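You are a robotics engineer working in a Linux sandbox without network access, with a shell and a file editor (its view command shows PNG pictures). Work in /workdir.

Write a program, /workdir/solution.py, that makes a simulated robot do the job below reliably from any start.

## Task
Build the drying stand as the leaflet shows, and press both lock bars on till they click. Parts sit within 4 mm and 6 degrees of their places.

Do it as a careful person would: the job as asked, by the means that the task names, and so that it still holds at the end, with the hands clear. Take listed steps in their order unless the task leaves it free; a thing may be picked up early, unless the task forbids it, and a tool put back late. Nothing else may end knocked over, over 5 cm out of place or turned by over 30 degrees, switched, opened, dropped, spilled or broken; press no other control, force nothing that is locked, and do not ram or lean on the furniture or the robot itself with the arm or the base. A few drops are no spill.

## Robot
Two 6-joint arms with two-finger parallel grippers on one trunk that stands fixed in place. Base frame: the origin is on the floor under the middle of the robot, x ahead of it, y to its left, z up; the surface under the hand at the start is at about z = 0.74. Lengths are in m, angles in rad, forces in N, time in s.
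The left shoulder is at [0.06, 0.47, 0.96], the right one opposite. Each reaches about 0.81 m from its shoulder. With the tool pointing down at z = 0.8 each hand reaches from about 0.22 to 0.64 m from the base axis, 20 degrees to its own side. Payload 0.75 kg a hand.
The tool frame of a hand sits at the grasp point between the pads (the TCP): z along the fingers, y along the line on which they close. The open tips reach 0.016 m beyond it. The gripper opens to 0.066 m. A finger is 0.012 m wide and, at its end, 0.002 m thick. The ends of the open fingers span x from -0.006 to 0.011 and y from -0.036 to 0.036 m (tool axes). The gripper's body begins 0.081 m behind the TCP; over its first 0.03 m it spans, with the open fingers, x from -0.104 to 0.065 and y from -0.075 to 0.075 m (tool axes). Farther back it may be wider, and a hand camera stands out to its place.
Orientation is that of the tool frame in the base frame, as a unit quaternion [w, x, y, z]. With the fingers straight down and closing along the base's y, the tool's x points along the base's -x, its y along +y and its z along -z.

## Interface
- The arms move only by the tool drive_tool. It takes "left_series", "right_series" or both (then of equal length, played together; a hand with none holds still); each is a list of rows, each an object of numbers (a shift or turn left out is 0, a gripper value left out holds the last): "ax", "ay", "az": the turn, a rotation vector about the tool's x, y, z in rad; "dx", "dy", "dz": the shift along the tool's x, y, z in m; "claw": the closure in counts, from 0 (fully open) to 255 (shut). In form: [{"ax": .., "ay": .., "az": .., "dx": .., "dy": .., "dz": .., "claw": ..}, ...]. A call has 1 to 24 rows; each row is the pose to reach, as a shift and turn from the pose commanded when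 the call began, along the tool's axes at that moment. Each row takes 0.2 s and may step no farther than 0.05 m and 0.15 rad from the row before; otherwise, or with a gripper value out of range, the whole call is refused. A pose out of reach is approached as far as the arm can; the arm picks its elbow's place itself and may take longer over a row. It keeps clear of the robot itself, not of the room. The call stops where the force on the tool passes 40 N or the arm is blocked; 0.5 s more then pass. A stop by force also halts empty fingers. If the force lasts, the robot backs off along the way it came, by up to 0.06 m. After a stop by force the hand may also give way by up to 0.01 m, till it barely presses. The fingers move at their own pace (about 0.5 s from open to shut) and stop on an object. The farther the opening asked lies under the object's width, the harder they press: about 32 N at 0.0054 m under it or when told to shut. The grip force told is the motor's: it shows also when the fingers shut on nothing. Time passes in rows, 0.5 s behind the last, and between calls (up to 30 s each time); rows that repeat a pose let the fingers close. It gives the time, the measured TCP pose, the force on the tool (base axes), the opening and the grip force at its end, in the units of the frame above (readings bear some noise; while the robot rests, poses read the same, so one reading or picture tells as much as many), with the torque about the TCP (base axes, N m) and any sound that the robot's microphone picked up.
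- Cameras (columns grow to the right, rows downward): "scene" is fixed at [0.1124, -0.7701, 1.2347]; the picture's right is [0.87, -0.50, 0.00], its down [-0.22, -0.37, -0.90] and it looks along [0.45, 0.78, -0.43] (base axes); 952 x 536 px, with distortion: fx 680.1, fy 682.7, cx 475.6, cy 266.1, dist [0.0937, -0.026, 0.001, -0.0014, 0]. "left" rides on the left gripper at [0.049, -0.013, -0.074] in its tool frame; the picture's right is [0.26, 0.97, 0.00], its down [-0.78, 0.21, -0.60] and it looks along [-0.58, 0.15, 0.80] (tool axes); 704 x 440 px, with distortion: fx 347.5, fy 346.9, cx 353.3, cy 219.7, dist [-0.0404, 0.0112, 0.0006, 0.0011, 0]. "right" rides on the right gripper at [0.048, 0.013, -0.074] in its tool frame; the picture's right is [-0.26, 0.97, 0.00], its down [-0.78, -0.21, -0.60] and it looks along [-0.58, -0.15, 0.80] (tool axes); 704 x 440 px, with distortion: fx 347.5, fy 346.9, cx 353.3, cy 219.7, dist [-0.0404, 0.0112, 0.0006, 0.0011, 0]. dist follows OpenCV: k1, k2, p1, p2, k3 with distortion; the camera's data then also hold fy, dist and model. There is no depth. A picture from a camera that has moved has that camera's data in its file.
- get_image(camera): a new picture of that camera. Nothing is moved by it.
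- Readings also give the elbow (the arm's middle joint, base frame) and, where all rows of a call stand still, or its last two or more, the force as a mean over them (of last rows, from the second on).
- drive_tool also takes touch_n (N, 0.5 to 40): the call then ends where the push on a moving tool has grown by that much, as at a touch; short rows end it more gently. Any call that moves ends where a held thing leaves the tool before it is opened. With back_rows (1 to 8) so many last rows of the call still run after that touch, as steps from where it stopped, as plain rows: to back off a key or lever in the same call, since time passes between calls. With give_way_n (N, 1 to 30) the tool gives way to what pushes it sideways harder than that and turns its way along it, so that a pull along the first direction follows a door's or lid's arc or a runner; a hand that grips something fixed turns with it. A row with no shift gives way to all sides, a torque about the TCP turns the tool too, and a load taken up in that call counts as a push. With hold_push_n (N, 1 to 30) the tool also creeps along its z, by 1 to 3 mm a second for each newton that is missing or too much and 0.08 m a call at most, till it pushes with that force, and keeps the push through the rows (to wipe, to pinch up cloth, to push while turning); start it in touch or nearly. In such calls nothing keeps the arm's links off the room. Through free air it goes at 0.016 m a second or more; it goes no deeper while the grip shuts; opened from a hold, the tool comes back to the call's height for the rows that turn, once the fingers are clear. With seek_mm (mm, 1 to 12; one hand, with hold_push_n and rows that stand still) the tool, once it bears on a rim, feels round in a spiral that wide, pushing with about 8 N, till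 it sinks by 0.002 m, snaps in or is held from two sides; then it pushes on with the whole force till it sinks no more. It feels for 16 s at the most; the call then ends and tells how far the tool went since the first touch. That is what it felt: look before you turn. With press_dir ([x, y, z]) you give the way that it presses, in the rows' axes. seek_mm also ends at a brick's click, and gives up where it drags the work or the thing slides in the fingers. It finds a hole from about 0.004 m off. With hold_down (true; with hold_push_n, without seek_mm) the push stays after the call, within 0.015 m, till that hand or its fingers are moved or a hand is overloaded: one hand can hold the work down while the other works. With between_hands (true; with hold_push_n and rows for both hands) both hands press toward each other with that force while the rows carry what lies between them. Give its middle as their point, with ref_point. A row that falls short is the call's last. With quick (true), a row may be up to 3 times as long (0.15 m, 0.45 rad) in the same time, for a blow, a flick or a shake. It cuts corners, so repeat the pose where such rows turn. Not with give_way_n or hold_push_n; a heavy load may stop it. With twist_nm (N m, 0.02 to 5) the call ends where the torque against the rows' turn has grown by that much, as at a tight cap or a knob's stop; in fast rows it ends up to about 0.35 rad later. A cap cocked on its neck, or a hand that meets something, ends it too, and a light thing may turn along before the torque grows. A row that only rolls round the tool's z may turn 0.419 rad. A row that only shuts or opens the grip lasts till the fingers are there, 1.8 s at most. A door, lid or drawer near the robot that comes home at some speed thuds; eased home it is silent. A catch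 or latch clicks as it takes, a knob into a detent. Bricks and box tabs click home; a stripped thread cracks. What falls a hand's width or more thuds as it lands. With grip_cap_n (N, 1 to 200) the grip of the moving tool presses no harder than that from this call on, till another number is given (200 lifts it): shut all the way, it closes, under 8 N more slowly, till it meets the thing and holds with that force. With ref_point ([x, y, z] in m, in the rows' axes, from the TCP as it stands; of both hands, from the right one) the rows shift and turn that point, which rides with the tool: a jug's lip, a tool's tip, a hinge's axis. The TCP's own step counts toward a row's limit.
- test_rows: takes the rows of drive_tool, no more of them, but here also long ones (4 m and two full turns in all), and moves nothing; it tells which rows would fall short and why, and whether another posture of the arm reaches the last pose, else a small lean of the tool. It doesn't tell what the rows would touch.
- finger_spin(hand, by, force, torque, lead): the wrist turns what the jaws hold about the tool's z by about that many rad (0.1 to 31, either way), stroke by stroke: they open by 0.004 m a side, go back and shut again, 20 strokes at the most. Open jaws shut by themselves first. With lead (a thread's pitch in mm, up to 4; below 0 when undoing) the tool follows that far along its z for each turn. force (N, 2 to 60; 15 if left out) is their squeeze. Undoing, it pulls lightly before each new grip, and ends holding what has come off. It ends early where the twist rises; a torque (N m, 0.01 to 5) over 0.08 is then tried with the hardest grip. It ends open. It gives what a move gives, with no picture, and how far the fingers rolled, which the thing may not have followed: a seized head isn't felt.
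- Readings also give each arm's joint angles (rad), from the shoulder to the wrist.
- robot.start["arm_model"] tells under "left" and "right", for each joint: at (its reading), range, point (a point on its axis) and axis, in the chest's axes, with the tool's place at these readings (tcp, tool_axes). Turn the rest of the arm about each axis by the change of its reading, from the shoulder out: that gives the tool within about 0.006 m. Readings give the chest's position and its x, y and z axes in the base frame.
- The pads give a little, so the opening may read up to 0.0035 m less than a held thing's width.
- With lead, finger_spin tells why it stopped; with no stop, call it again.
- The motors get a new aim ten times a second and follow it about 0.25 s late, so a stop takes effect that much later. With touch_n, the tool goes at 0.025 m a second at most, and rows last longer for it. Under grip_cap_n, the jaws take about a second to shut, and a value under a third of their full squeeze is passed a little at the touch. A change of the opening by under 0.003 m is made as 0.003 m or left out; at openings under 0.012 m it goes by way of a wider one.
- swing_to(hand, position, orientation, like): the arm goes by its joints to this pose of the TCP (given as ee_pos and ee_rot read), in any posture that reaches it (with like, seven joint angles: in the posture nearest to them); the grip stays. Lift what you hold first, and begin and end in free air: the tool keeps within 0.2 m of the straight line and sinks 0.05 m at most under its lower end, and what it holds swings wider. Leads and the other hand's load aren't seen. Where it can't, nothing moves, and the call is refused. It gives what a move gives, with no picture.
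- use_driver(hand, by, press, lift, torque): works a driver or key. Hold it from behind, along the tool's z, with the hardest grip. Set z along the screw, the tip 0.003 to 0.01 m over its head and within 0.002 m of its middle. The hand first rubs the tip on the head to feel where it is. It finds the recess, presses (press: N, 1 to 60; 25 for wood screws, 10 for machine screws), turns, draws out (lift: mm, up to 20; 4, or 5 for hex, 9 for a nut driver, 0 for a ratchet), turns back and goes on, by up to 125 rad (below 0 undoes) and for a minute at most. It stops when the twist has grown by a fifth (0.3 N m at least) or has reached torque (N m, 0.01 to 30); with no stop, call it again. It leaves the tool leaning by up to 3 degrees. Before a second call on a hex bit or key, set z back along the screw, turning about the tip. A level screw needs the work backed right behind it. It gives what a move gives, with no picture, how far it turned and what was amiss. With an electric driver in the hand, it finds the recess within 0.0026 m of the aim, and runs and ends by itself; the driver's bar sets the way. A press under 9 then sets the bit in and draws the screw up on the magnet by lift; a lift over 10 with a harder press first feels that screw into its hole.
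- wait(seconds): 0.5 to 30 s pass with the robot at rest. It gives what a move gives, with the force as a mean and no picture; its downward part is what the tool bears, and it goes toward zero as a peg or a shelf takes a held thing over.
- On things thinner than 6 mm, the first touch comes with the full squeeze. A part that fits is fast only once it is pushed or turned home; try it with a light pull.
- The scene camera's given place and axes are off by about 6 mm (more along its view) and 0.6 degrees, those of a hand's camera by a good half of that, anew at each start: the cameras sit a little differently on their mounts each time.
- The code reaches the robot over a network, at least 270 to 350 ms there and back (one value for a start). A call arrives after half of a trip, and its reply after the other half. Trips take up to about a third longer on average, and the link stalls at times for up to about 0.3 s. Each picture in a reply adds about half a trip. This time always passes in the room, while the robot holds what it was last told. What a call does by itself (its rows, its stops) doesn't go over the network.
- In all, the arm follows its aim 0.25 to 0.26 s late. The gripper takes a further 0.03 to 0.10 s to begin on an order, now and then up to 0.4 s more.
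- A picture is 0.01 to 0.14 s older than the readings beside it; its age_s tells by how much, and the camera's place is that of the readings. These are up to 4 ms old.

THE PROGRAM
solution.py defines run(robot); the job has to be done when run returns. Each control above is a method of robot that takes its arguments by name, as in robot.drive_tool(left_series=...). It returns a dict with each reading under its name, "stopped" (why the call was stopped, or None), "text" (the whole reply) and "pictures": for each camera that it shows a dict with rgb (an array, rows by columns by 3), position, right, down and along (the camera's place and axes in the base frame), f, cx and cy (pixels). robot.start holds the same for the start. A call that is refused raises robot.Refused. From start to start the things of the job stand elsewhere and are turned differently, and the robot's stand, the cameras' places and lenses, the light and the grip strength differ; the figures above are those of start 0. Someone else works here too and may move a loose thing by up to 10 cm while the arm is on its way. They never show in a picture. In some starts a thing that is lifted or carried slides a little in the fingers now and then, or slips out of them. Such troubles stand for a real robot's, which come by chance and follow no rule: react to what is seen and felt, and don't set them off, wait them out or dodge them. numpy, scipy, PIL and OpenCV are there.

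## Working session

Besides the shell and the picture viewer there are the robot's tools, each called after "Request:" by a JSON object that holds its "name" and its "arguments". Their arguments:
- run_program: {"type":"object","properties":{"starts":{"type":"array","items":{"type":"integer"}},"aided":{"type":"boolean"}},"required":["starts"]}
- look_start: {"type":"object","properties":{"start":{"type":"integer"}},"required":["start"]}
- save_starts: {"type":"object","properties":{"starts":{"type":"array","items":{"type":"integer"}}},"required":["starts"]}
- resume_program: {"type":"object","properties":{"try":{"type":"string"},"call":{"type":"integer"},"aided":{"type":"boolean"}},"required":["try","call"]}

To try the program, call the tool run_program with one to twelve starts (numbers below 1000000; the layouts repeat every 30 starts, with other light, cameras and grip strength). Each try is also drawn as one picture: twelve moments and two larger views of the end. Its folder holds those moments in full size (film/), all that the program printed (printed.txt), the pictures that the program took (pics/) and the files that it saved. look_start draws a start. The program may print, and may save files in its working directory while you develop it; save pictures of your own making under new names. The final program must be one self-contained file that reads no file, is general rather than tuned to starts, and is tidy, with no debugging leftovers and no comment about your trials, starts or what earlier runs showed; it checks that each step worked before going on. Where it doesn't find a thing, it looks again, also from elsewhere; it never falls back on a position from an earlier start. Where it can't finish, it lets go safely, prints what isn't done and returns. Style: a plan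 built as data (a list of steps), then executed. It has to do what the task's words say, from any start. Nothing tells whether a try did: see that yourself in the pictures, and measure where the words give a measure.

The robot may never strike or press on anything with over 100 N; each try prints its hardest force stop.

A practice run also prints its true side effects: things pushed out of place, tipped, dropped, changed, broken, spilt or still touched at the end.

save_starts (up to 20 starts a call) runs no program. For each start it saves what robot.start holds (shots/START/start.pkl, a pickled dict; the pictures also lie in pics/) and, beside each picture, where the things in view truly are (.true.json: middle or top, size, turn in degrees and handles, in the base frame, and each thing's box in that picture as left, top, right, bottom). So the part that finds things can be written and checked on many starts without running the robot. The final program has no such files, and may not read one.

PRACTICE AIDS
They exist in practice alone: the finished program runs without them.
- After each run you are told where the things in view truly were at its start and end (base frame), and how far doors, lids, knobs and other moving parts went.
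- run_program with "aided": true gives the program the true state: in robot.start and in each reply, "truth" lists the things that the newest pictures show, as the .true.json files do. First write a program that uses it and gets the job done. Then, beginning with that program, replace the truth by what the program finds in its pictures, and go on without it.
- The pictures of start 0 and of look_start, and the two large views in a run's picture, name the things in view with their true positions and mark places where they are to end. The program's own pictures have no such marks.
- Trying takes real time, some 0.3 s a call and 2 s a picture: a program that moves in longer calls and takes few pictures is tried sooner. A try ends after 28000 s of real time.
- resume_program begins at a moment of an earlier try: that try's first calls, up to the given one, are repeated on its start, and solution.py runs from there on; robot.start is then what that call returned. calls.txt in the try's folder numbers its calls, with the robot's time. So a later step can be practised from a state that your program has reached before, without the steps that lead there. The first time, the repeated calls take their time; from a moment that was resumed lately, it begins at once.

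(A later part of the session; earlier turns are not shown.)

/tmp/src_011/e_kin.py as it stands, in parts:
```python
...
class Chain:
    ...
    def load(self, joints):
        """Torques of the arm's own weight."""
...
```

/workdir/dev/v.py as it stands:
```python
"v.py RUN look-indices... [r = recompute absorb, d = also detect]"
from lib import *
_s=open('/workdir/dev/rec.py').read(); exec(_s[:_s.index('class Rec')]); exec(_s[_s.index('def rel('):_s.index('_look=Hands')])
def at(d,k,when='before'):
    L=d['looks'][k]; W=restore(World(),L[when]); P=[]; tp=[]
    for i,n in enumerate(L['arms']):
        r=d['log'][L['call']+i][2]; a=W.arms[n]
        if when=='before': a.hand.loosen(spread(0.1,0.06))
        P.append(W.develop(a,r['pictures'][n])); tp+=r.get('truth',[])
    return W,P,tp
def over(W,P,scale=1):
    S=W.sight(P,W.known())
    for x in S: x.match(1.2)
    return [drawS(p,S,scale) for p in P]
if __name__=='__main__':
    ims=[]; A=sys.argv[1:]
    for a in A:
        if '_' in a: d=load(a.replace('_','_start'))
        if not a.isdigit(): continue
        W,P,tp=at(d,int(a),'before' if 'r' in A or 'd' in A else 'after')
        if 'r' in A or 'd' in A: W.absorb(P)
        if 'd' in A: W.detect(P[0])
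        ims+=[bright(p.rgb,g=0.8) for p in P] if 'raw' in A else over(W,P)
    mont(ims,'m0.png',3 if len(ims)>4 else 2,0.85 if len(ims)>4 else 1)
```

```bash
cd /workdir/dev; python v.py 012_30 44 45 46 47; cat src/b_shapes.py | sed -n 1,259p
```

```text
# --------------------------------------------------------------------------
# The parts' shapes
# --------------------------------------------------------------------------

BOARD = np.array([390, 560, 6]) * MM
BASE = np.array([240, 132, 24]) * MM
TRAY = np.array([160, 110, 14]) * MM
HANDLE = np.array([40, 10, 28]) * MM
BAR = np.array([16, 130, 14]) * MM
SLOT_X = 100 * MM
SLOT_DEPTH = 18 * MM
RECESS_DEPTH = 5 * MM
UPRIGHT_THICK = 12 * MM
STEM_WIDTH = 44 * MM
UPRIGHT_TOP = 158 * MM
PEG_HEIGHT = 7 * MM
NOTCH_Z = 144 * MM
NOTCH_Y = np.array([-48, -16, 16, 48]) * MM
RAIL_RADIUS = 5 * MM
KNOB_RADIUS = 8 * MM
SAMPLE_STEP = 1.5 * MM
PROBE_STEP = 12 * MM


def rectangle(length, width, radius=0.0):
    """Counter-clockwise outline, with rounded corners if a radius is given."""
    points = []
    for quarter, signs in enumerate([(1, 1), (-1, 1), (-1, -1), (1, -1)]):
        centre = np.multiply(signs, [length / 2 - radius, width / 2 - radius])
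        for angle in (quarter + np.linspace(0, 1, 4 if radius else 1)) * np.pi / 2:
            points.append(centre + radius * np.array([np.cos(angle), np.sin(angle)]))
    return np.array(points)


def lift(outline, height):
    return np.c_[outline, np.full(len(outline), height)]


def along(start, end, spacing=SAMPLE_STEP):
    count = max(1, round(np.linalg.norm(end - start) / spacing))
    return start + np.outer((np.arange(count) + 0.5) / count, end - start)


def thinning_rank(count):
    """Numbers in [0, 1) such that those below any bound lie evenly spread."""
    return np.arange(count) * 0.6180339887 % 1


class Shape:
    """Edge samples, rods and convex solids of a rigid thing, in its own axes.

    An edge sample holds its point, its tangent, the normals of the two faces
    that meet there and a vector across each of these faces.
    """

    def __init__(self, colour=None, margin=0.0):
        self.colour = colour
        self.margin = margin
        self.edges = np.zeros((0, 6, 3))
        self.is_rim = np.zeros(0, bool)
        self.rods, self.solids = [], []
        self.planes = np.zeros((0, 12, 4))
        self.vertices = np.zeros((0, 3))
        self.probes = np.zeros((0, 3))
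        self.middle, self.half, self.radius = np.zeros(3), np.zeros(3), 0.0

    def edge(self, start, end, normals, across, rim=False):
        rest = [unit(end - start), *normals, *across]
        samples = np.array([[point, *rest] for point in along(start, end)])
        self.edges = np.concatenate([self.edges, samples])
        self.is_rim = np.r_[self.is_rim, np.full(len(samples), rim)]

    def solid(self, points):
        self.solids.append(points)
        hull = ConvexHull(points)
        planes = hull.equations.round(6)
        self.planes = np.concatenate([self.planes, [np.resize(np.unique(planes, axis=0), (12, 4))]])
        self.vertices = np.concatenate([self.vertices, points])
        self.middle = (self.vertices.min(0) + self.vertices.max(0)) / 2
        self.half = self.vertices.max(0) - self.middle
        self.radius = np.linalg.norm(self.vertices - self.middle, axis=1).max()
        probes = [self.probes, points]
        for face, neighbours in enumerate(hull.neighbors):
            for corner, other in enumerate(neighbours):
                if face < other and (planes[face] != planes[other]).any():
                    start, end = points[np.delete(hull.simplices[face], corner)]
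                    count = int(min(np.linalg.norm(end - start) / PROBE_STEP, 12))
                    probes.append(np.linspace(start, end, count + 2)[1:-1])
        self.probes = np.concatenate(probes)
        return self

    def box(self, xs, ys, zs, frame=IDENTITY):
        """A solid between bounds given in mm."""
        return self.solid(apply(frame, np.array(list(itertools.product(xs, ys, zs))) * MM))

    def distance(self, points):
        """A lower bound of the points' distances to the solids; negative within."""
        return (self.planes[..., :3] @ points.T + self.planes[..., 3:]).max(1).min(0)

    def beside(self, points, distance):
        """Which points lie within a distance of the box around the shape."""
        within = np.abs(points - self.middle) < self.half + distance
        return within[..., 0] & within[..., 1] & within[..., 2]

    def slab(self, outline, low, high, frame=IDENTITY):
        return self.solid(apply(frame, np.r_[lift(outline, low), lift(outline, high)]))

    def prism(self, outline, low, high, frame=IDENTITY):
        axis = frame[:3, 2]
        rise = axis * (high - low)
        ring = apply(frame, lift(outline, low))
        for before, start, end in zip(np.roll(ring, 1, 0), ring, np.roll(ring, -1, 0)):
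            out, out_before = unit(np.cross([end - start, start - before], axis))
            across = -out * min(30 * MM, np.ptp(ring @ out))
            self.edge(start, end, (-axis, out), (across, rise))
            self.edge(start + rise, end + rise, (axis, out), (across, -rise))
            if out @ out_before < 0.75:
                self.edge(start, start + rise, (out_before, out), (before - start, end - start))
        return self

    def block(self, size, radius=0.0, low=0.0):
        self.prism(rectangle(*size[:2], radius), low, size[2])
        return self.slab(rectangle(*size[:2], radius)[[0, 3, 4, 7, 8, 11, 12, 15] if radius else ...], low, size[2])

    def pocket(self, outline, height, depth):
        ring = lift(outline, height)
        for start, end in zip(ring, np.roll(ring, -1, 0)):
            out = unit(np.cross(end - start, UP))
            self.edge(start, end, (UP, -out), (out * 10 * MM, -UP * depth), rim=True)

    def rod(self, start, end, radius):
        """A cylinder along x."""
        self.rods.append((start, end, radius))
        angles = np.arange(8) * np.pi / 4
        return self.slab(radius * np.c_[np.cos(angles), np.sin(angles)], start, end, turn("y", np.pi / 2))

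    def outline(self, eye):
        """The edges that face an eye, as columns: point, tangent, vector across
        the face within, across the face beyond, difference of their normals,
        whether the shape ends there, and a rank for thinning."""
        point, tangent, normal_a, normal_b, across_a, across_b = self.edges.transpose(1, 0, 2)
        sees_a, sees_b = dot(normal_a, eye - point) > 0, dot(normal_b, eye - point) > 0
        both = (sees_a & sees_b)[:, None]
        columns = [point, tangent, np.where(sees_a[:, None], across_a, across_b), across_b * both,
                   np.where(self.is_rim[:, None], normal_a, (normal_a - normal_b) * both),
                   ~both[:, 0] & ~self.is_rim, thinning_rank(len(point))]
        parts = [[column[sees_a | sees_b] for column in columns]]
        axis = np.array([1.0, 0.0, 0.0])
        radial = eye * [0, 1, 1]
        toward, side = unit(radial), unit(np.cross(axis, radial))
        for start, end, radius in self.rods:
            near = min(radius / (np.linalg.norm(radial) + 1e-9), 0.9)
            lines = []
            for sign in (1, -1):
                out = radius * (near * toward + sign * np.sqrt(1 - near ** 2) * side)
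                lines.append((along(axis * start, axis * end) + out, axis, -2 * out))
            if start * end > 0:
                tip = max(start, end, key=abs)
                bulge = -toward if (eye[0] - tip) * tip > 0 else toward
                for angle in np.linspace(-0.9, 0.9, 9):
                    out = np.cos(angle) * bulge + np.sin(angle) * side
                    rim = axis * tip + (radius - 1.0 * MM) * out
                    lines.append((rim[None], np.cross(axis, out), -axis * np.sign(tip) * (end - start)))
            for points, direction, across in lines:
                zero = np.zeros_like(points)
                parts.append([points, zero + direction, zero + across, zero, zero,
                              np.ones(len(points), bool), thinning_rank(len(points))])
        return [np.concatenate(column) for column in zip(*parts)]


def base_shape():
    shape = Shape("wood").block(BASE, 8 * MM)
    for side in (1, -1):
        shape.pocket(rectangle(13 * MM, 45 * MM) + [side * SLOT_X, 0], BASE[2], SLOT_DEPTH)
    return shape


def tray_shape():
    shape = Shape("teal").block(TRAY, 8 * MM)
    return shape.slab(rectangle(*HANDLE[:2]), 0, HANDLE[2])


def upright_shape():
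    half = [(22, 0), (22, 106), (65, 130), (65, 158)]
    for notch in (48, 16):
        half += [(notch + 8, 158), (notch + 5.5, 155), (notch + 5.5, 144),
                 (notch - 5.5, 144), (notch - 5.5, 155), (notch - 8, 158)]
    frame = turn("y", np.pi / 2) @ turn("z", np.pi / 2)
    faces = (-UPRIGHT_THICK / 2, UPRIGHT_THICK / 2, frame)

    def mirrored(points):
        return np.r_[points, np.multiply(points, [-1, 1])[::-1]] * MM

    shape = Shape("white").prism(mirrored(half), *faces)
    shape.slab(mirrored(half[:2]), *faces).slab(mirrored(half[1:3] + [(65, 144)]), *faces)
    for middle, width in [(0, 21), (32, 21), (-32, 21), (59.25, 11.5), (-59.25, 11.5)]:
        shape.slab((rectangle(width, 14) + [middle, 150]) * MM, *faces)
    return shape


def rail_shape():
    shape = Shape("wood").rod(-110 * MM, 110 * MM, RAIL_RADIUS)
    return shape.rod(110 * MM, 122 * MM, KNOB_RADIUS).rod(-122 * MM, -110 * MM, KNOB_RADIUS)


def board_shape():
    faces = (rectangle(*BOARD[:2]), -BOARD[2], 0.0)
    return Shape("grey").prism(*faces).slab(*faces)


def cradles_shape():
    """The two rows of blocks on the board that the rails come in."""
    return Shape().box((-94, -82), (143, 273), (0, 12)).box((42, 54), (143, 273), (0, 12))


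def finger_shape(side):
    """One finger in the tool's axes, as it stands with the gripper shut."""
    flip = np.array([1, side, 1]) * MM
    tip_front, tip_back, tip_outer = np.array([(7.5, 0.8, 16), (-2.5, 0.8, 16), (7.5, 1.1, 16)]) * flip
    back, outer = np.array([(-20, 5.07, -40), (19.3, 24.5, -40)]) * flip
    shape = Shape("dark", margin=1.5 * MM)
    pad, ahead, wide = np.array([0.0, -side, 0.0]), np.array([1.0, 0.0, 0.0]), 10 * MM
    shape.edge(tip_front, tip_back, (pad, UP), (-UP * wide, -pad * wide))
    shape.edge(tip_back, 0.3 * tip_back + 0.7 * back, (pad, -ahead), (ahead * wide, -pad * wide))
    shape.edge(tip_outer, 0.4 * tip_outer + 0.6 * outer, (ahead, UP), (pad * wide, -ahead * wide))
    shape.solid(np.array([(7.5, 0.8, 16), (-2.5, 0.8, 16), (7.5, 2, 16), (-2.5, 2, 16),
                          (20, 2, -43), (-21, 5, -43), (20, 25, -43), (-21, 25, -43)]) * flip)
    knuckle = [(20, -43), (28, -49), (32, -56), (31, -63), (20, -82), (-20, -82), (-21, -43)]
    return shape.solid(np.array([(x, y, z) for x, z in knuckle for y in (3, 25)]) * flip)


def hand_shape(mount):
    """The gripper's body, with its camera and the bracket on its back, in the tool's axes."""
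    shape = Shape(margin=4 * MM).box((-35, 40), (-62, 62), (-105, -79)).box((-35, 35), (-35, 35), (-225, -105))
    shape.box((-13, 13), (-13, 13), (-20, 0), mount)
    return shape.box((-22, 55), (-22, 22), (-30, 1), shift(-82.5 * MM, 0, -104.5 * MM) @ turn("y", 25 * DEG))


def link_shapes():
    return [Shape(margin=8 * MM).box(xs, (-35, 35), (-30, 320)) for xs in [(-70, 30), (-28, 28)]]


def trunk_shape():
    shape = Shape(margin=5 * MM).box((-300, 185), (-600, 600), (0, 835))
    return shape.box((0, 125), (405, 535), (835, 1000)).box((0, 125), (-535, -405), (835, 1000))


def surroundings_shape():
    """The table, and the room left to the leaflet behind the board and to what lies beside it."""
    shape = Shape().box((-300, 700), (-900, 900), (-200, -6))
    shape.box((-150, 400), (360, 900), (-6, 62)).box((-150, 400), (-900, -420), (-6, 60))
    leaflet = [(222, -6), (380, 275), (700, 275), (700, -6)]
    return shape.solid(np.array([(x, y, z) for x, z in leaflet for y in (-400, 400)]) * MM)


SHAPES = {"base": base_shape(), "tray": tray_shape(), "upright": upright_shape(), "rail": rail_shape(),
          "bar": Shape("teal").block(BAR), "board": board_shape()}
```

View /workdir/dev/m0.png

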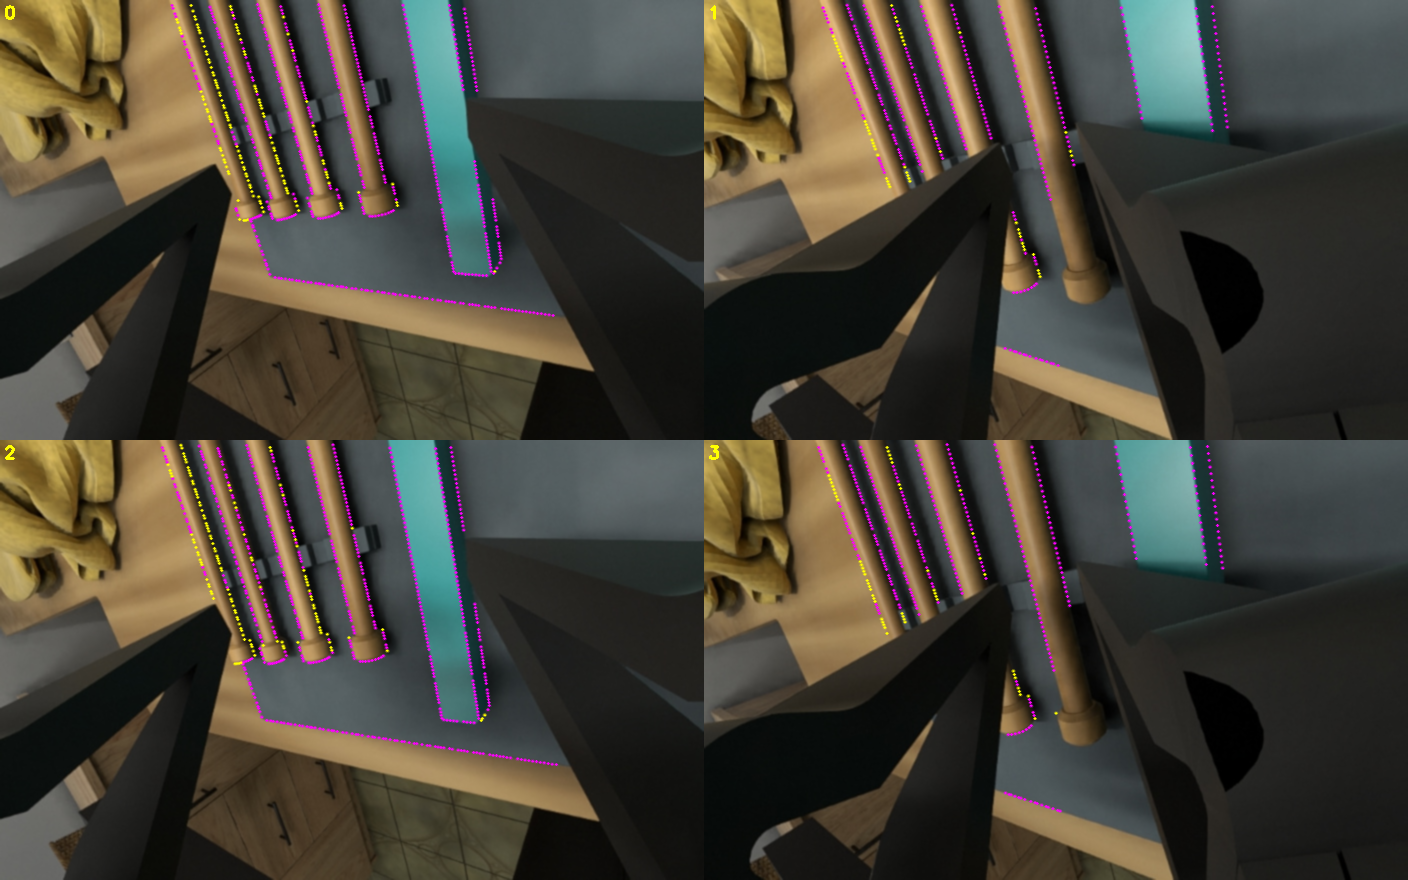

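```bash
cd /workdir/runs; sed -n '/c190 /,/c210 /p' 012_start40/events.txt | cut -c1-200 | head -40; cd ../dev; python v.py 012_40 41 42 43 44
```

```text
(no output)
```

View /workdir/dev/m0.png

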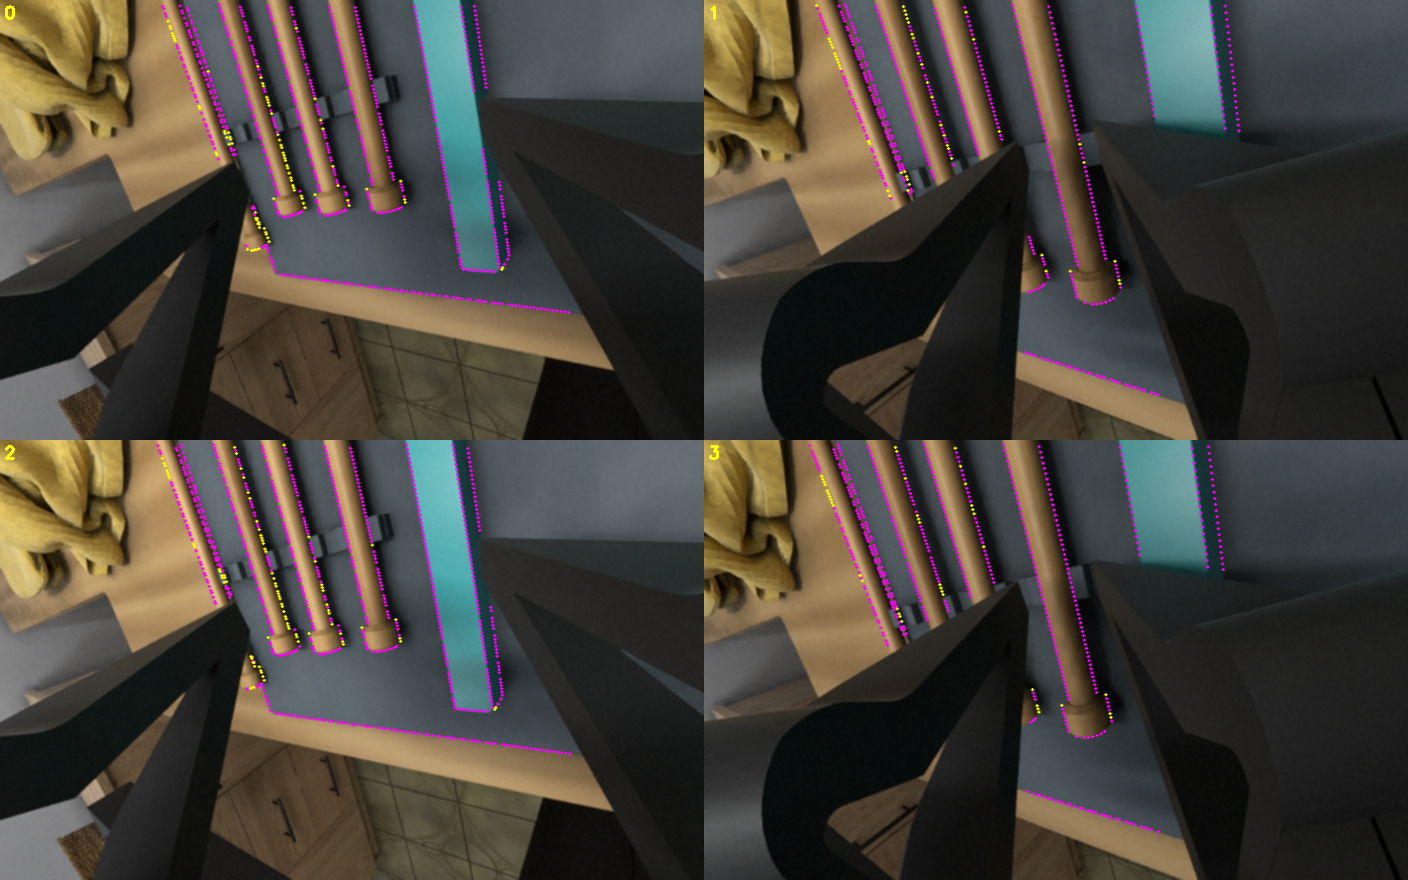

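```bash
cd /workdir/runs; ev(){ awk -v a=$2 -v b=$3 '{c=substr($1,2)+0} c>=a&&c<=b' $1/events.txt | cut -c1-${4:-190}; }; declare -f ev > ../dev/evs.sh; ev 012_start46 262 313; echo; ev 012_start57 325 345; tail -1 012_start57/events.txt; head -5 012_start57/printed.txt
```

```text
c262 L55 t686     glide err [-0.7 -0.7 -0.5] F [-2.  6.  7.] gap 8.6 rai[0.2 1.1 -0.5|31.8 0.0 -0.2]
c262 L55 t686 open_fingers left 0.02
c264 L55 t689 back_off left
c265 L55 t692     glide err [-1.  -1.5 -4.8] F [ 3. -4.  1.] gap 19.6 
c267 L55 t692   look l+r 1.1s  
c267 L56 t692 grasp left rail#8 cost 1.3 lean 35 roll -10
c269 L56 t699   look l 0.2s  
c270 L57 t702     glide err [ 0.7  0.1 -1.5] F [ 2. -4. -1.] gap 19.6 
c271 L57 t702   look l 0.2s  
c272 L58 t705     glide err [ 1.1  1.  -1.5] F [ 2. -1. -0.] gap 19.6 
c273 L58 t706     glide err [-0.6  0.9 -1.6] F [-3.  4.  0.] gap 13.6 
c274 L58 t708     glide err [-1.1  1.3 -2.1] F [-2.  4. -1.] gap 13.6 
c275 L58 t709 TROUBLE the rail is not between the fingers
c275 L58 t709 back_off left
c276 L58 t712     glide err [ 0.3  0.5 -2.3] F [ 1. -3. -2.] gap 0.0 
c279 L58 t718   look l 0.2s   LOST:rail
c279 L59 t718   FOUND rail[-20. 257.   8.]
c279 L59 t718 grasp left rail#8 cost 1.3 lean 35 roll -10
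c282 L59 t724   look l 0.2s  
c283 L60 t727     glide err [-1.   1.1 -1.5] F [-3.  5.  1.] gap 19.9 
c284 L60 t727   look l 0.2s  
c285 L61 t730     glide err [ 0.4  0.4 -1.8] F [-0.  1. -1.] gap 19.9 
c286 L61 t732     glide err [-0.8  1.  -2.1] F [-1.  3.  1.] gap 13.9 
c287 L61 t733     glide err [ 0.4 -1.2 -0.8] F [ 0. -1.  0.] gap 13.9 
c289 L61 t737     glide err [-0.3  0.9 -2.1] F [ 1. -2. -2.] gap 8.5 rai[163.3 -202.7 -132.9|-1.1 -0.6 31.3]
c290 L61 t739     glide err [-0.   0.4 -2.7] F [ 1. -2. -3.] gap 8.9 rai[183.0 -181.0 -93.1|-1.2 -0.8 31.2]
c290 L61 t739 insert left [ 0.    -0.016  0.155]
c291 L61 t744 watch right  
c294 L61 t748   look l+r 0.9s rai8:0.62/191 rai[0.0 4.0 40.7|31.8 -3.3 -1.2]
c295 L62 t751     glide err [ 0.7 -1.1 -4.1] F [ 6. -9.  0.] gap 8.9 rai[-1.2 0.9 17.8|31.7 -0.2 -0.3]
c297 L62 t751   look l+r 0.4s rai8:0.79/205 rai[-1.2 -0.1 16.9|31.6 -0.4 0.6]
c298 L63 t754     glide err [-0.3 -1.6 -2.7] F [ 4. -7.  1.] gap 8.9 rai[-0.5 1.7 13.7|31.6 -0.2 -0.2]
c299 L63 t756     glide err [-1.4 -0.8 -4.6] F [-2.  4. -3.] gap 8.9 rai[0.8 1.6 11.6|31.7 -0.5 -0.2]
c300 L63 t758     glide err [-1.4 -1.2 -4. ] F [-1.  1. -2.] gap 8.9 rai[0.6 2.2 12.3|31.7 -0.4 -0.6]
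c301 L63 t759     glide err [-1.7 -0.6 -4.3] F [-5.  6. -2.] gap 8.9 rai[1.2 1.8 11.8|31.7 -0.7 -0.4]
c302 L63 t761     glide err [-0.2 -0.7 -4.7] F [ 2. -3. -1.] gap 8.9 rai[-0.2 0.8 3.1|31.6 -0.3 -0.2]
c304 L63 t761   look l+r 0.5s rai8:0.82/194 rai[-0.1 0.4 3.1|31.5 -0.3 0.1]
c305 L64 t764     glide err [ 0.1 -1.  -0.4] F [-0.  1.  8.] gap 8.9 rai[-0.6 0.9 -0.5|32.0 -0.1 -0.1]
c305 L64 t764 open_fingers left 0.02
c307 L64 t767 back_off left
c308 L64 t770     glide err [ 0.1 -1.2 -4.8] F [ 1. -2. -2.] gap 19.9 
c310 L64 t770   look l+r 0.4s  
c313 L65 t787 END tra[-0.5 -0.1 -0.4|-0.1 -0.2 0.4] upr[0.2 0.0 -0.9|-0.1 -0.2 -0.1] upr[0.1 0.4 -0.5|-0.1 -0.2 -0.2] rai[0.8 0.4 -0.5|-0.0 -0.0 0.1] rai[0.9 0.5 -0.4|-0.6 -0.0 -0.1] rai[-0.

c325 L66 t711     glide err [-0.8  0.1 -0.9] F [4. 4. 1.] gap 14.7 bar[0.1 0.9 8.6|0.2 -0.1 -0.1]
c326 L66 t713     glide err [-0.8  0.4 -0.7] F [ 3.  2. -1.] gap 14.7 bar[0.4 0.9 8.8|0.2 -0.0 0.4]
c327 L66 t714     glide err [-0.3  0.2 -0.5] F [5. 4. 1.] gap 14.7 bar[0.2 0.4 9.0|0.1 -0.1 -0.1]
c328 L66 t716     glide err [-0.   0.  -0.6] F [6. 4. 1.] gap 14.7 bar[0.0 -0.0 0.4|-0.2 -0.1 0.2]
c330 L66 t716   look r+l 0.5s bar5:0.83/200 bar[0.3 0.0 0.3|0.1 0.1 0.1]
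c331 L67 t720     glide err [-0.  -0.2 -0.3] F [4. 3. 8.] gap 14.7 bar[-0.1 0.1 -0.3|0.2 -0.2 0.1]
c331 L67 t720 press right
c333 L67 t722 SOUND snap
c333 L67 t722 open_fingers right 0.026000000000000002
c335 L67 t725 back_off right
c336 L67 t728     glide err [ 0.3 -0.4 -0.3] F [-1.  1. -0.] gap 25.7 
c338 L67 t728   look r+l 0.6s  
c338 L68 t728 examine 2
c341 L68 t737   look l 0.3s  
c344 L69 t748   look r 0.7s  
c345 L70 t752 END tra[-0.0 0.2 -0.6|0.2 -0.2 -0.5] upr[-1.1 3.9 2.7|1.0 0.2 0.4] upr[-0.0 0.7 -0.5|0.2 -0.2 0.0] bar[-0.3 -0.7 -0.3|0.1 -0.1 0.0] bar[-0.8 0.2 -0.9|0.2 1.4 -0.0] rai[0.2 -0.3
c345 L70 t752 END tra[-0.0 0.2 -0.6|0.2 -0.2 -0.5] upr[-1.1 3.9 2.7|1.0 0.2 0.4] upr[-0.0 0.7 -0.5|0.2 -0.2 0.0] bar[-0.3 -0.7 -0.3|0.1 -0.1 0.0] bar[-0.8 0.2 -0.9|0.2 1.4 -0.0] rai[0.2 -0.3 -0.0|-0.0 -0.1 -0.2] rai[-1.2 -0.7 -0.6|-0.1 -0.3 -0.0] rai[-1.1 -0.4 -0.0|-0.3 -0.2 -0.0] rai[-1.3 -0.3 -0.4|-0.1 -0.3 -0.1]
lay rail 2 into its notches: the fingers did not get down beside the rail
stand upright 2 in its slot: the upright sits badly under other parts
stand upright 2 in its slot: the upright sits badly under other parts
stand upright 2 in its slot: the upright sits badly under other parts
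stand upright 2 in its slot: the upright sits badly under other parts
```

```bash
cd /workdir/runs; grep -v 'glide\|  look\|watch\|back_off\|open_f' 012_start43/events.txt | cut -c1-170
```

```text
c7 L2 t10   FOUND board base tray upright upright bar bar rail rail rail rail
c28 L9 t80 grasp left tray#1 cost 2.1 lean 35 roll -0
c37 L11 t96 insert left [0.    0.    0.019]
c56 L15 t132 tow left base#0 cost 15.6 lean 18 roll 0
c57 L15 t167 grasp left base#0 cost 15.6 lean 18 roll 0
c72 L17 t203 examine 1
c74 L18 t207 tow left base#0 cost 16.8 lean 35 roll 0
c74 L18 t207 grasp left base#0 cost 16.8 lean 35 roll 0
c86 L20 t260 examine 1
c88 L21 t264 tow left base#0 cost 25.3 lean 35 roll 0
c88 L21 t264 grasp left base#0 cost 25.3 lean 35 roll 0
c100 L23 t314 examine 1
c102 L24 t318 tow left base#0 cost 11.7 lean -35 roll -0
c102 L24 t318 grasp left base#0 cost 11.7 lean -35 roll -0
c115 L26 t369 examine 1
c117 L27 t374 tow left base#0 cost 22.6 lean -35 roll -0
c117 L27 t374 grasp left base#0 cost 22.6 lean -35 roll -0
c129 L29 t429 examine 1
c131 L30 t434 grasp right upright#2 cost 9.4 lean -35 roll -0
c140 L32 t480 lay_down right [ 0.516 -0.122  0.752]
c148 L34 t497 grasp left upright#2 cost 4.4 lean -35 roll -0
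c156 L36 t516 TROUBLE the fingers did not get down beside the upright
c157 L36 t519 grasp left upright#2 cost 4.3 lean -35 roll -0
c166 L38 t534 insert left [0.1   0.    0.006]
c167 L38 t537 STOP stopped in row 5 (left hand): the held thing left the tool; the commanded pose is now the measured one
c168 L38 t538 TROUBLE the upright is not between the fingers
c171 L39 t546   FOUND upright[  19. -194.    6.]
c171 L39 t546 grasp left upright#2 cost 4.6 lean -35 roll -0
c180 L41 t565 insert left [0.1   0.    0.006]
c201 L45 t599 grasp right upright#3 cost 1.8 lean 30 roll -0
c203 L46 t606 TROUBLE the upright is not where it was
c203 L46 t606 grasp right upright#3 cost 3.1 lean 0 roll -0
c212 L48 t623 lay_down right [ 0.465 -0.051  0.752]
c219 L50 t636 grasp right upright#3 cost 1.4 lean 30 roll -0
c229 L52 t654 insert right [-0.1    0.     0.006]
c252 L56 t697 grasp left rail#6 cost 0.4 lean 20 roll 0
c261 L58 t717 insert left [ 0.    -0.048  0.155]
c280 L62 t755 grasp left rail#8 cost 0.3 lean 20 roll -10
c291 L64 t781 insert left [ 0.    -0.016  0.155]
c312 L68 t814 grasp left rail#7 cost 0.1 lean 19 roll 0
c321 L70 t835 TROUBLE the rail is not between the fingers
c325 L71 t849   FOUND rail[-18. 189.   8.]
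c325 L71 t849 grasp left rail#7 cost 0.1 lean 20 roll 0
c335 L73 t870 insert left [0.    0.016 0.155]
c356 L77 t906 inspect 
c356 L77 t906 examine 2
c362 L79 t924 grasp left rail#9 cost 0.0 lean 20 roll -1
c372 L81 t942 insert left [0.    0.048 0.155]
c390 L85 t973 grasp right bar#5 cost 2.2 lean -0 roll 1
c400 L87 t998 lay_down right [ 0.291 -0.144  0.746]
c408 L89 t1019 grasp left bar#5 cost 1.2 lean 38 roll 0
c421 L91 t1051 insert left [0.1   0.    0.164]
c433 L94 t1072 press left
c436 L94 t1076 SOUND snap
c443 L95 t1099 END tra[-0.2 0.2 -0.4|0.1 0.3 -0.2] upr[0.3 0.4 -0.5|0.0 0.1 -0.1] upr[-0.4 -0.1 -0.1|0.0 0.2 -0.2] bar[0.5 0.4 -0.2|-0.1 -1.0 -0.0] rai[-1.6 -0.1 -0.2|0.2
```

```bash
cd /workdir/runs; . ../dev/evs.sh; cat 012_start46/printed.txt | uniq -c | cut -c1-200| head; tail -1 012_start46/events.txt; cat 012_start43/printed.txt | uniq -c | cut -c1-200 | head; tail -1 012_start43/events.txt; ev 012_start43 312 325;  ev 012_start43 148 157; cd ../dev; python - <<'E'
from v import *
for r,c in (('012_start43',321),('012_start46',275)):
    d=load(r)
    for i in range(c-3,c+1):
        n,kw,rep=d['log'][i]; print(i,n,[ (len(v),v[-1].get('claw')) for v in kw.values() if isinstance(v,list)],rep['left_finger_gap'],rep['left_finger_force'],rep['stopped'],rep['clock'])
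E
```

```text
      1 lay the tray into the base: the tray is not between the fingers
      1 lay rail 3 into its notches: the rail is not between the fingers
     10 lay rail 4 into its notches: no hand can bring the rail to its place
      1 Not done: lay rail 4 into its notches; set lock bar 1 on its pegs; set lock bar 2 on its pegs; press both lock bars till they click; look the stand over
      1                                                                                                                                                                                                 
c313 L65 t787 END tra[-0.5 -0.1 -0.4|-0.1 -0.2 0.4] upr[0.2 0.0 -0.9|-0.1 -0.2 -0.1] upr[0.1 0.4 -0.5|-0.1 -0.2 -0.2] rai[0.8 0.4 -0.5|-0.0 -0.0 0.1] rai[0.9 0.5 -0.4|-0.6 -0.0 -0.1] rai[-0.9 1.4 0.1|-0.5 0.2 -0.4]
      1 stand upright 1 in its slot: the fingers did not get down beside the upright
      1 stand upright 1 in its slot: the upright is not between the fingers
      1 stand upright 2 in its slot: the upright is not where it was
      1 lay rail 3 into its notches: the rail is not between the fingers
     10 set lock bar 2 on its pegs: no hand can bring the bar to its place
      1 Not done: set lock bar 2 on its pegs; press both lock bars till they click; look the stand over
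      1                                                                                                                                                                                                 
c443 L95 t1099 END tra[-0.2 0.2 -0.4|0.1 0.3 -0.2] upr[0.3 0.4 -0.5|0.0 0.1 -0.1] upr[-0.4 -0.1 -0.1|0.0 0.2 -0.2] bar[0.5 0.4 -0.2|-0.1 -1.0 -0.0] rai[-1.6 -0.1 -0.2|0.2 0.1 0.3] rai[2.7 0.1 -0.3|0.0 0.1 0.1] rai[-1.2 -0.4 -0.2|0.1 0.1 0.2] rai[-1.1 0.2 -0.3|0.0 0.0 0.1]
c312 L67 t814   look l+r 1.1s  
c312 L68 t814 grasp left rail#7 cost 0.1 lean 19 roll 0
c315 L68 t825   look l 0.2s  
c316 L69 t828     glide err [ 0.7  0.5 -1.3] F [ 4. -1. -1.] gap 19.8 
c317 L69 t828   look l 0.3s  
c318 L70 t831     glide err [-1.   1.  -0.5] F [-3.  1. -1.] gap 19.8 
c319 L70 t832     glide err [-1.9  0.6  0.4] F [-6.  2. -1.] gap 13.9 
c320 L70 t834     glide err [-0.8  0.4  0.8] F [-4.  2. -1.] gap 13.9 
c321 L70 t835 TROUBLE the rail is not between the fingers
c321 L70 t835 back_off left
c322 L70 t838     glide err [0.5 0.3 0.1] F [ 2. -1. -0.] gap 0.0 
c325 L70 t849   look l 0.4s   LOST:rail
c325 L71 t849   FOUND rail[-18. 189.   8.]
c325 L71 t849 grasp left rail#7 cost 0.1 lean 20 roll 0
c148 L33 t497   look r 0.8s rai9:0.42/53 
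c148 L34 t497 grasp left upright#2 cost 4.4 lean -35 roll -0
c151 L34 t508   look l 0.2s  
c152 L35 t511     glide err [-0.1  0.2  0.8] F [-1.  1.  0.] gap 56.1 
c153 L35 t511   look l 0.4s upr3:0.54/77 
c154 L36 t514     glide err [-0.2  2.1 -0.9] F [-6.  6. -1.] gap 56.1 
c155 L36 t515     glide err [ 1.6 -0.6  2.7] F [-11.   8.   2.] gap 48.0 
c156 L36 t516     glide err [ 1.7 -1.3  4. ] F [-10.   9.   2.] gap 48.0 
c156 L36 t516 TROUBLE the fingers did not get down beside the upright
c156 L36 t516 back_off left
c157 L36 t519     glide err [-0.9  0.2 -1.3] F [-4.  4. -2.] gap 48.0 
c157 L36 t519 grasp left upright#2 cost 4.3 lean -35 roll -0
318 drive_tool [(6, 178)] 0.0198 0.1 None 830.8
319 drive_tool [(3, 201)] 0.0139 0.1 None 832.2
320 drive_tool [(3, 201)] 0.0139 0.0 None 833.6
321 drive_tool [(2, 255)] 0.0 25.8 None 835.0
272 drive_tool [(6, 178)] 0.0196 0.1 None 704.9
273 drive_tool [(3, 201)] 0.0136 0.1 None 706.4
274 drive_tool [(3, 201)] 0.0136 0.5 None 707.9
275 drive_tool [(2, 255)] 0.0 18.3 None 709.3
```

```bash
cd /workdir/dev; python v.py 012_43 68 69 72 012_46 56 57 60; python - <<'E'
from v import *
for r,c in (('012_start43',321),('012_start46',275)):
    d=load(r)
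    for i in range(c-7,c+5):
        n,kw,rep=d['log'][i]; print(i,n,[(t['name'],t.get('middle')) for t in rep.get('truth',[]) if 'rail' in t['name']])
    print(d['log'][c][2]['text'][:600])
E
```

```text
314 drive_tool [('bamboo rail', None), ('bamboo rail', None), ('bamboo rail', None), ('bamboo rail', None)]
315 get_image [('bamboo rail', None), ('bamboo rail', None), ('bamboo rail', None), ('bamboo rail', None)]
316 drive_tool [('bamboo rail', None), ('bamboo rail', None), ('bamboo rail', None), ('bamboo rail', None)]
317 get_image [('bamboo rail', None), ('bamboo rail', None), ('bamboo rail', None), ('bamboo rail', None)]
318 drive_tool [('bamboo rail', None), ('bamboo rail', None), ('bamboo rail', None), ('bamboo rail', None)]
319 drive_tool [('bamboo rail', None), ('bamboo rail', None), ('bamboo rail', None), ('bamboo rail', None)]
320 drive_tool [('bamboo rail', None), ('bamboo rail', None), ('bamboo rail', None), ('bamboo rail', None)]
321 drive_tool [('bamboo rail', None), ('bamboo rail', None), ('bamboo rail', None), ('bamboo rail', None)]
322 drive_tool [('bamboo rail', None), ('bamboo rail', None), ('bamboo rail', None), ('bamboo rail', None)]
323 drive_tool [('bamboo rail', None), ('bamboo rail', None), ('bamboo rail', None), ('bamboo rail', None)]
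324 drive_tool [('bamboo rail', None), ('bamboo rail', None), ('bamboo rail', None), ('bamboo rail', None)]
325 get_image [('bamboo rail', None), ('bamboo rail', None), ('bamboo rail', None), ('bamboo rail', None)]
clock: 835.0
left_ee_pos: [0.4585, 0.2487, 0.7824]
left_ee_rot: [-0.192, -0.031, 0.98, -0.051]
left_force: [2.3, -1.4, 1.1]
left_mean force: [1.21, -0.76, 1.07]
left_wrist_torque: [0.02, 0.26, -0.04]
left_finger_gap: 0.0
left_finger_force: 25.8
left_joint angles: [0.398, 0.808, 0.0, 1.316, 0.257, 1.342, 0.36]
left_elbow: [0.2979, 0.3701, 1.1239]
right_ee_pos: [0.4658, -0.0645, 0.9733]
right_ee_rot: [-0.37, 0.506, 0.552, 0.55]
right_force: [1.3, 1.6, -1.8]
right_mean force: [1.13, 0.38, -1.07]
right_wrist_torque: [0.05, 0.0, 0.0]
right_finger_gap: 0.066
right_finger_force: 0.0
right_joint angle
268 drive_tool [('bamboo rail', None), ('bamboo rail', None), ('bamboo rail', None), ('bamboo rail', None)]
269 get_image [('bamboo rail', None), ('bamboo rail', None), ('bamboo rail', None), ('bamboo rail', None)]
270 drive_tool [('bamboo rail', None), ('bamboo rail', None), ('bamboo rail', None), ('bamboo rail', None)]
271 get_image [('bamboo rail', None), ('bamboo rail', None), ('bamboo rail', None), ('bamboo rail', None)]
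272 drive_tool [('bamboo rail', None), ('bamboo rail', None), ('bamboo rail', None), ('bamboo rail', None)]
273 drive_tool [('bamboo rail', None), ('bamboo rail', None), ('bamboo rail', None), ('bamboo rail', None)]
274 drive_tool [('bamboo rail', None), ('bamboo rail', None), ('bamboo rail', None), ('bamboo rail', None)]
275 drive_tool [('bamboo rail', None), ('bamboo rail', None), ('bamboo rail', None), ('bamboo rail', None)]
276 drive_tool [('bamboo rail', None), ('bamboo rail', None), ('bamboo rail', None), ('bamboo rail', None)]
277 drive_tool [('bamboo rail', None), ('bamboo rail', None), ('bamboo rail', None), ('bamboo rail', None)]
278 drive_tool [('bamboo rail', None), ('bamboo rail', None), ('bamboo rail', None), ('bamboo rail', None)]
279 get_image [('bamboo rail', None), ('bamboo rail', None), ('bamboo rail', None), ('bamboo rail', None)]
clock: 709.3
left_ee_pos: [0.403, 0.1646, 0.7716]
left_ee_rot: [-0.052, 0.955, 0.018, 0.293]
left_force: [-0.3, 0.0, 1.8]
left_mean force: [-0.64, 0.37, 1.08]
left_wrist_torque: [-0.03, 0.01, -0.03]
left_finger_gap: 0.0
left_finger_force: 18.3
left_joint angles: [0.955, 0.599, 0.0, 1.888, -1.025, 0.651, -1.311]
left_elbow: [0.1861, 0.2922, 1.174]
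right_ee_pos: [0.3076, -0.1957, 1.015]
right_ee_rot: [0.394, -0.282, 0.874, 0.0]
right_force: [-0.2, 0.7, 0.3]
right_mean force: [0.36, 0.97, -0.1]
right_wrist_torque: [0.01, 0.04, 0.01]
right_finger_gap: 0.066
right_finger_force: 0.0
right_joint angl
```

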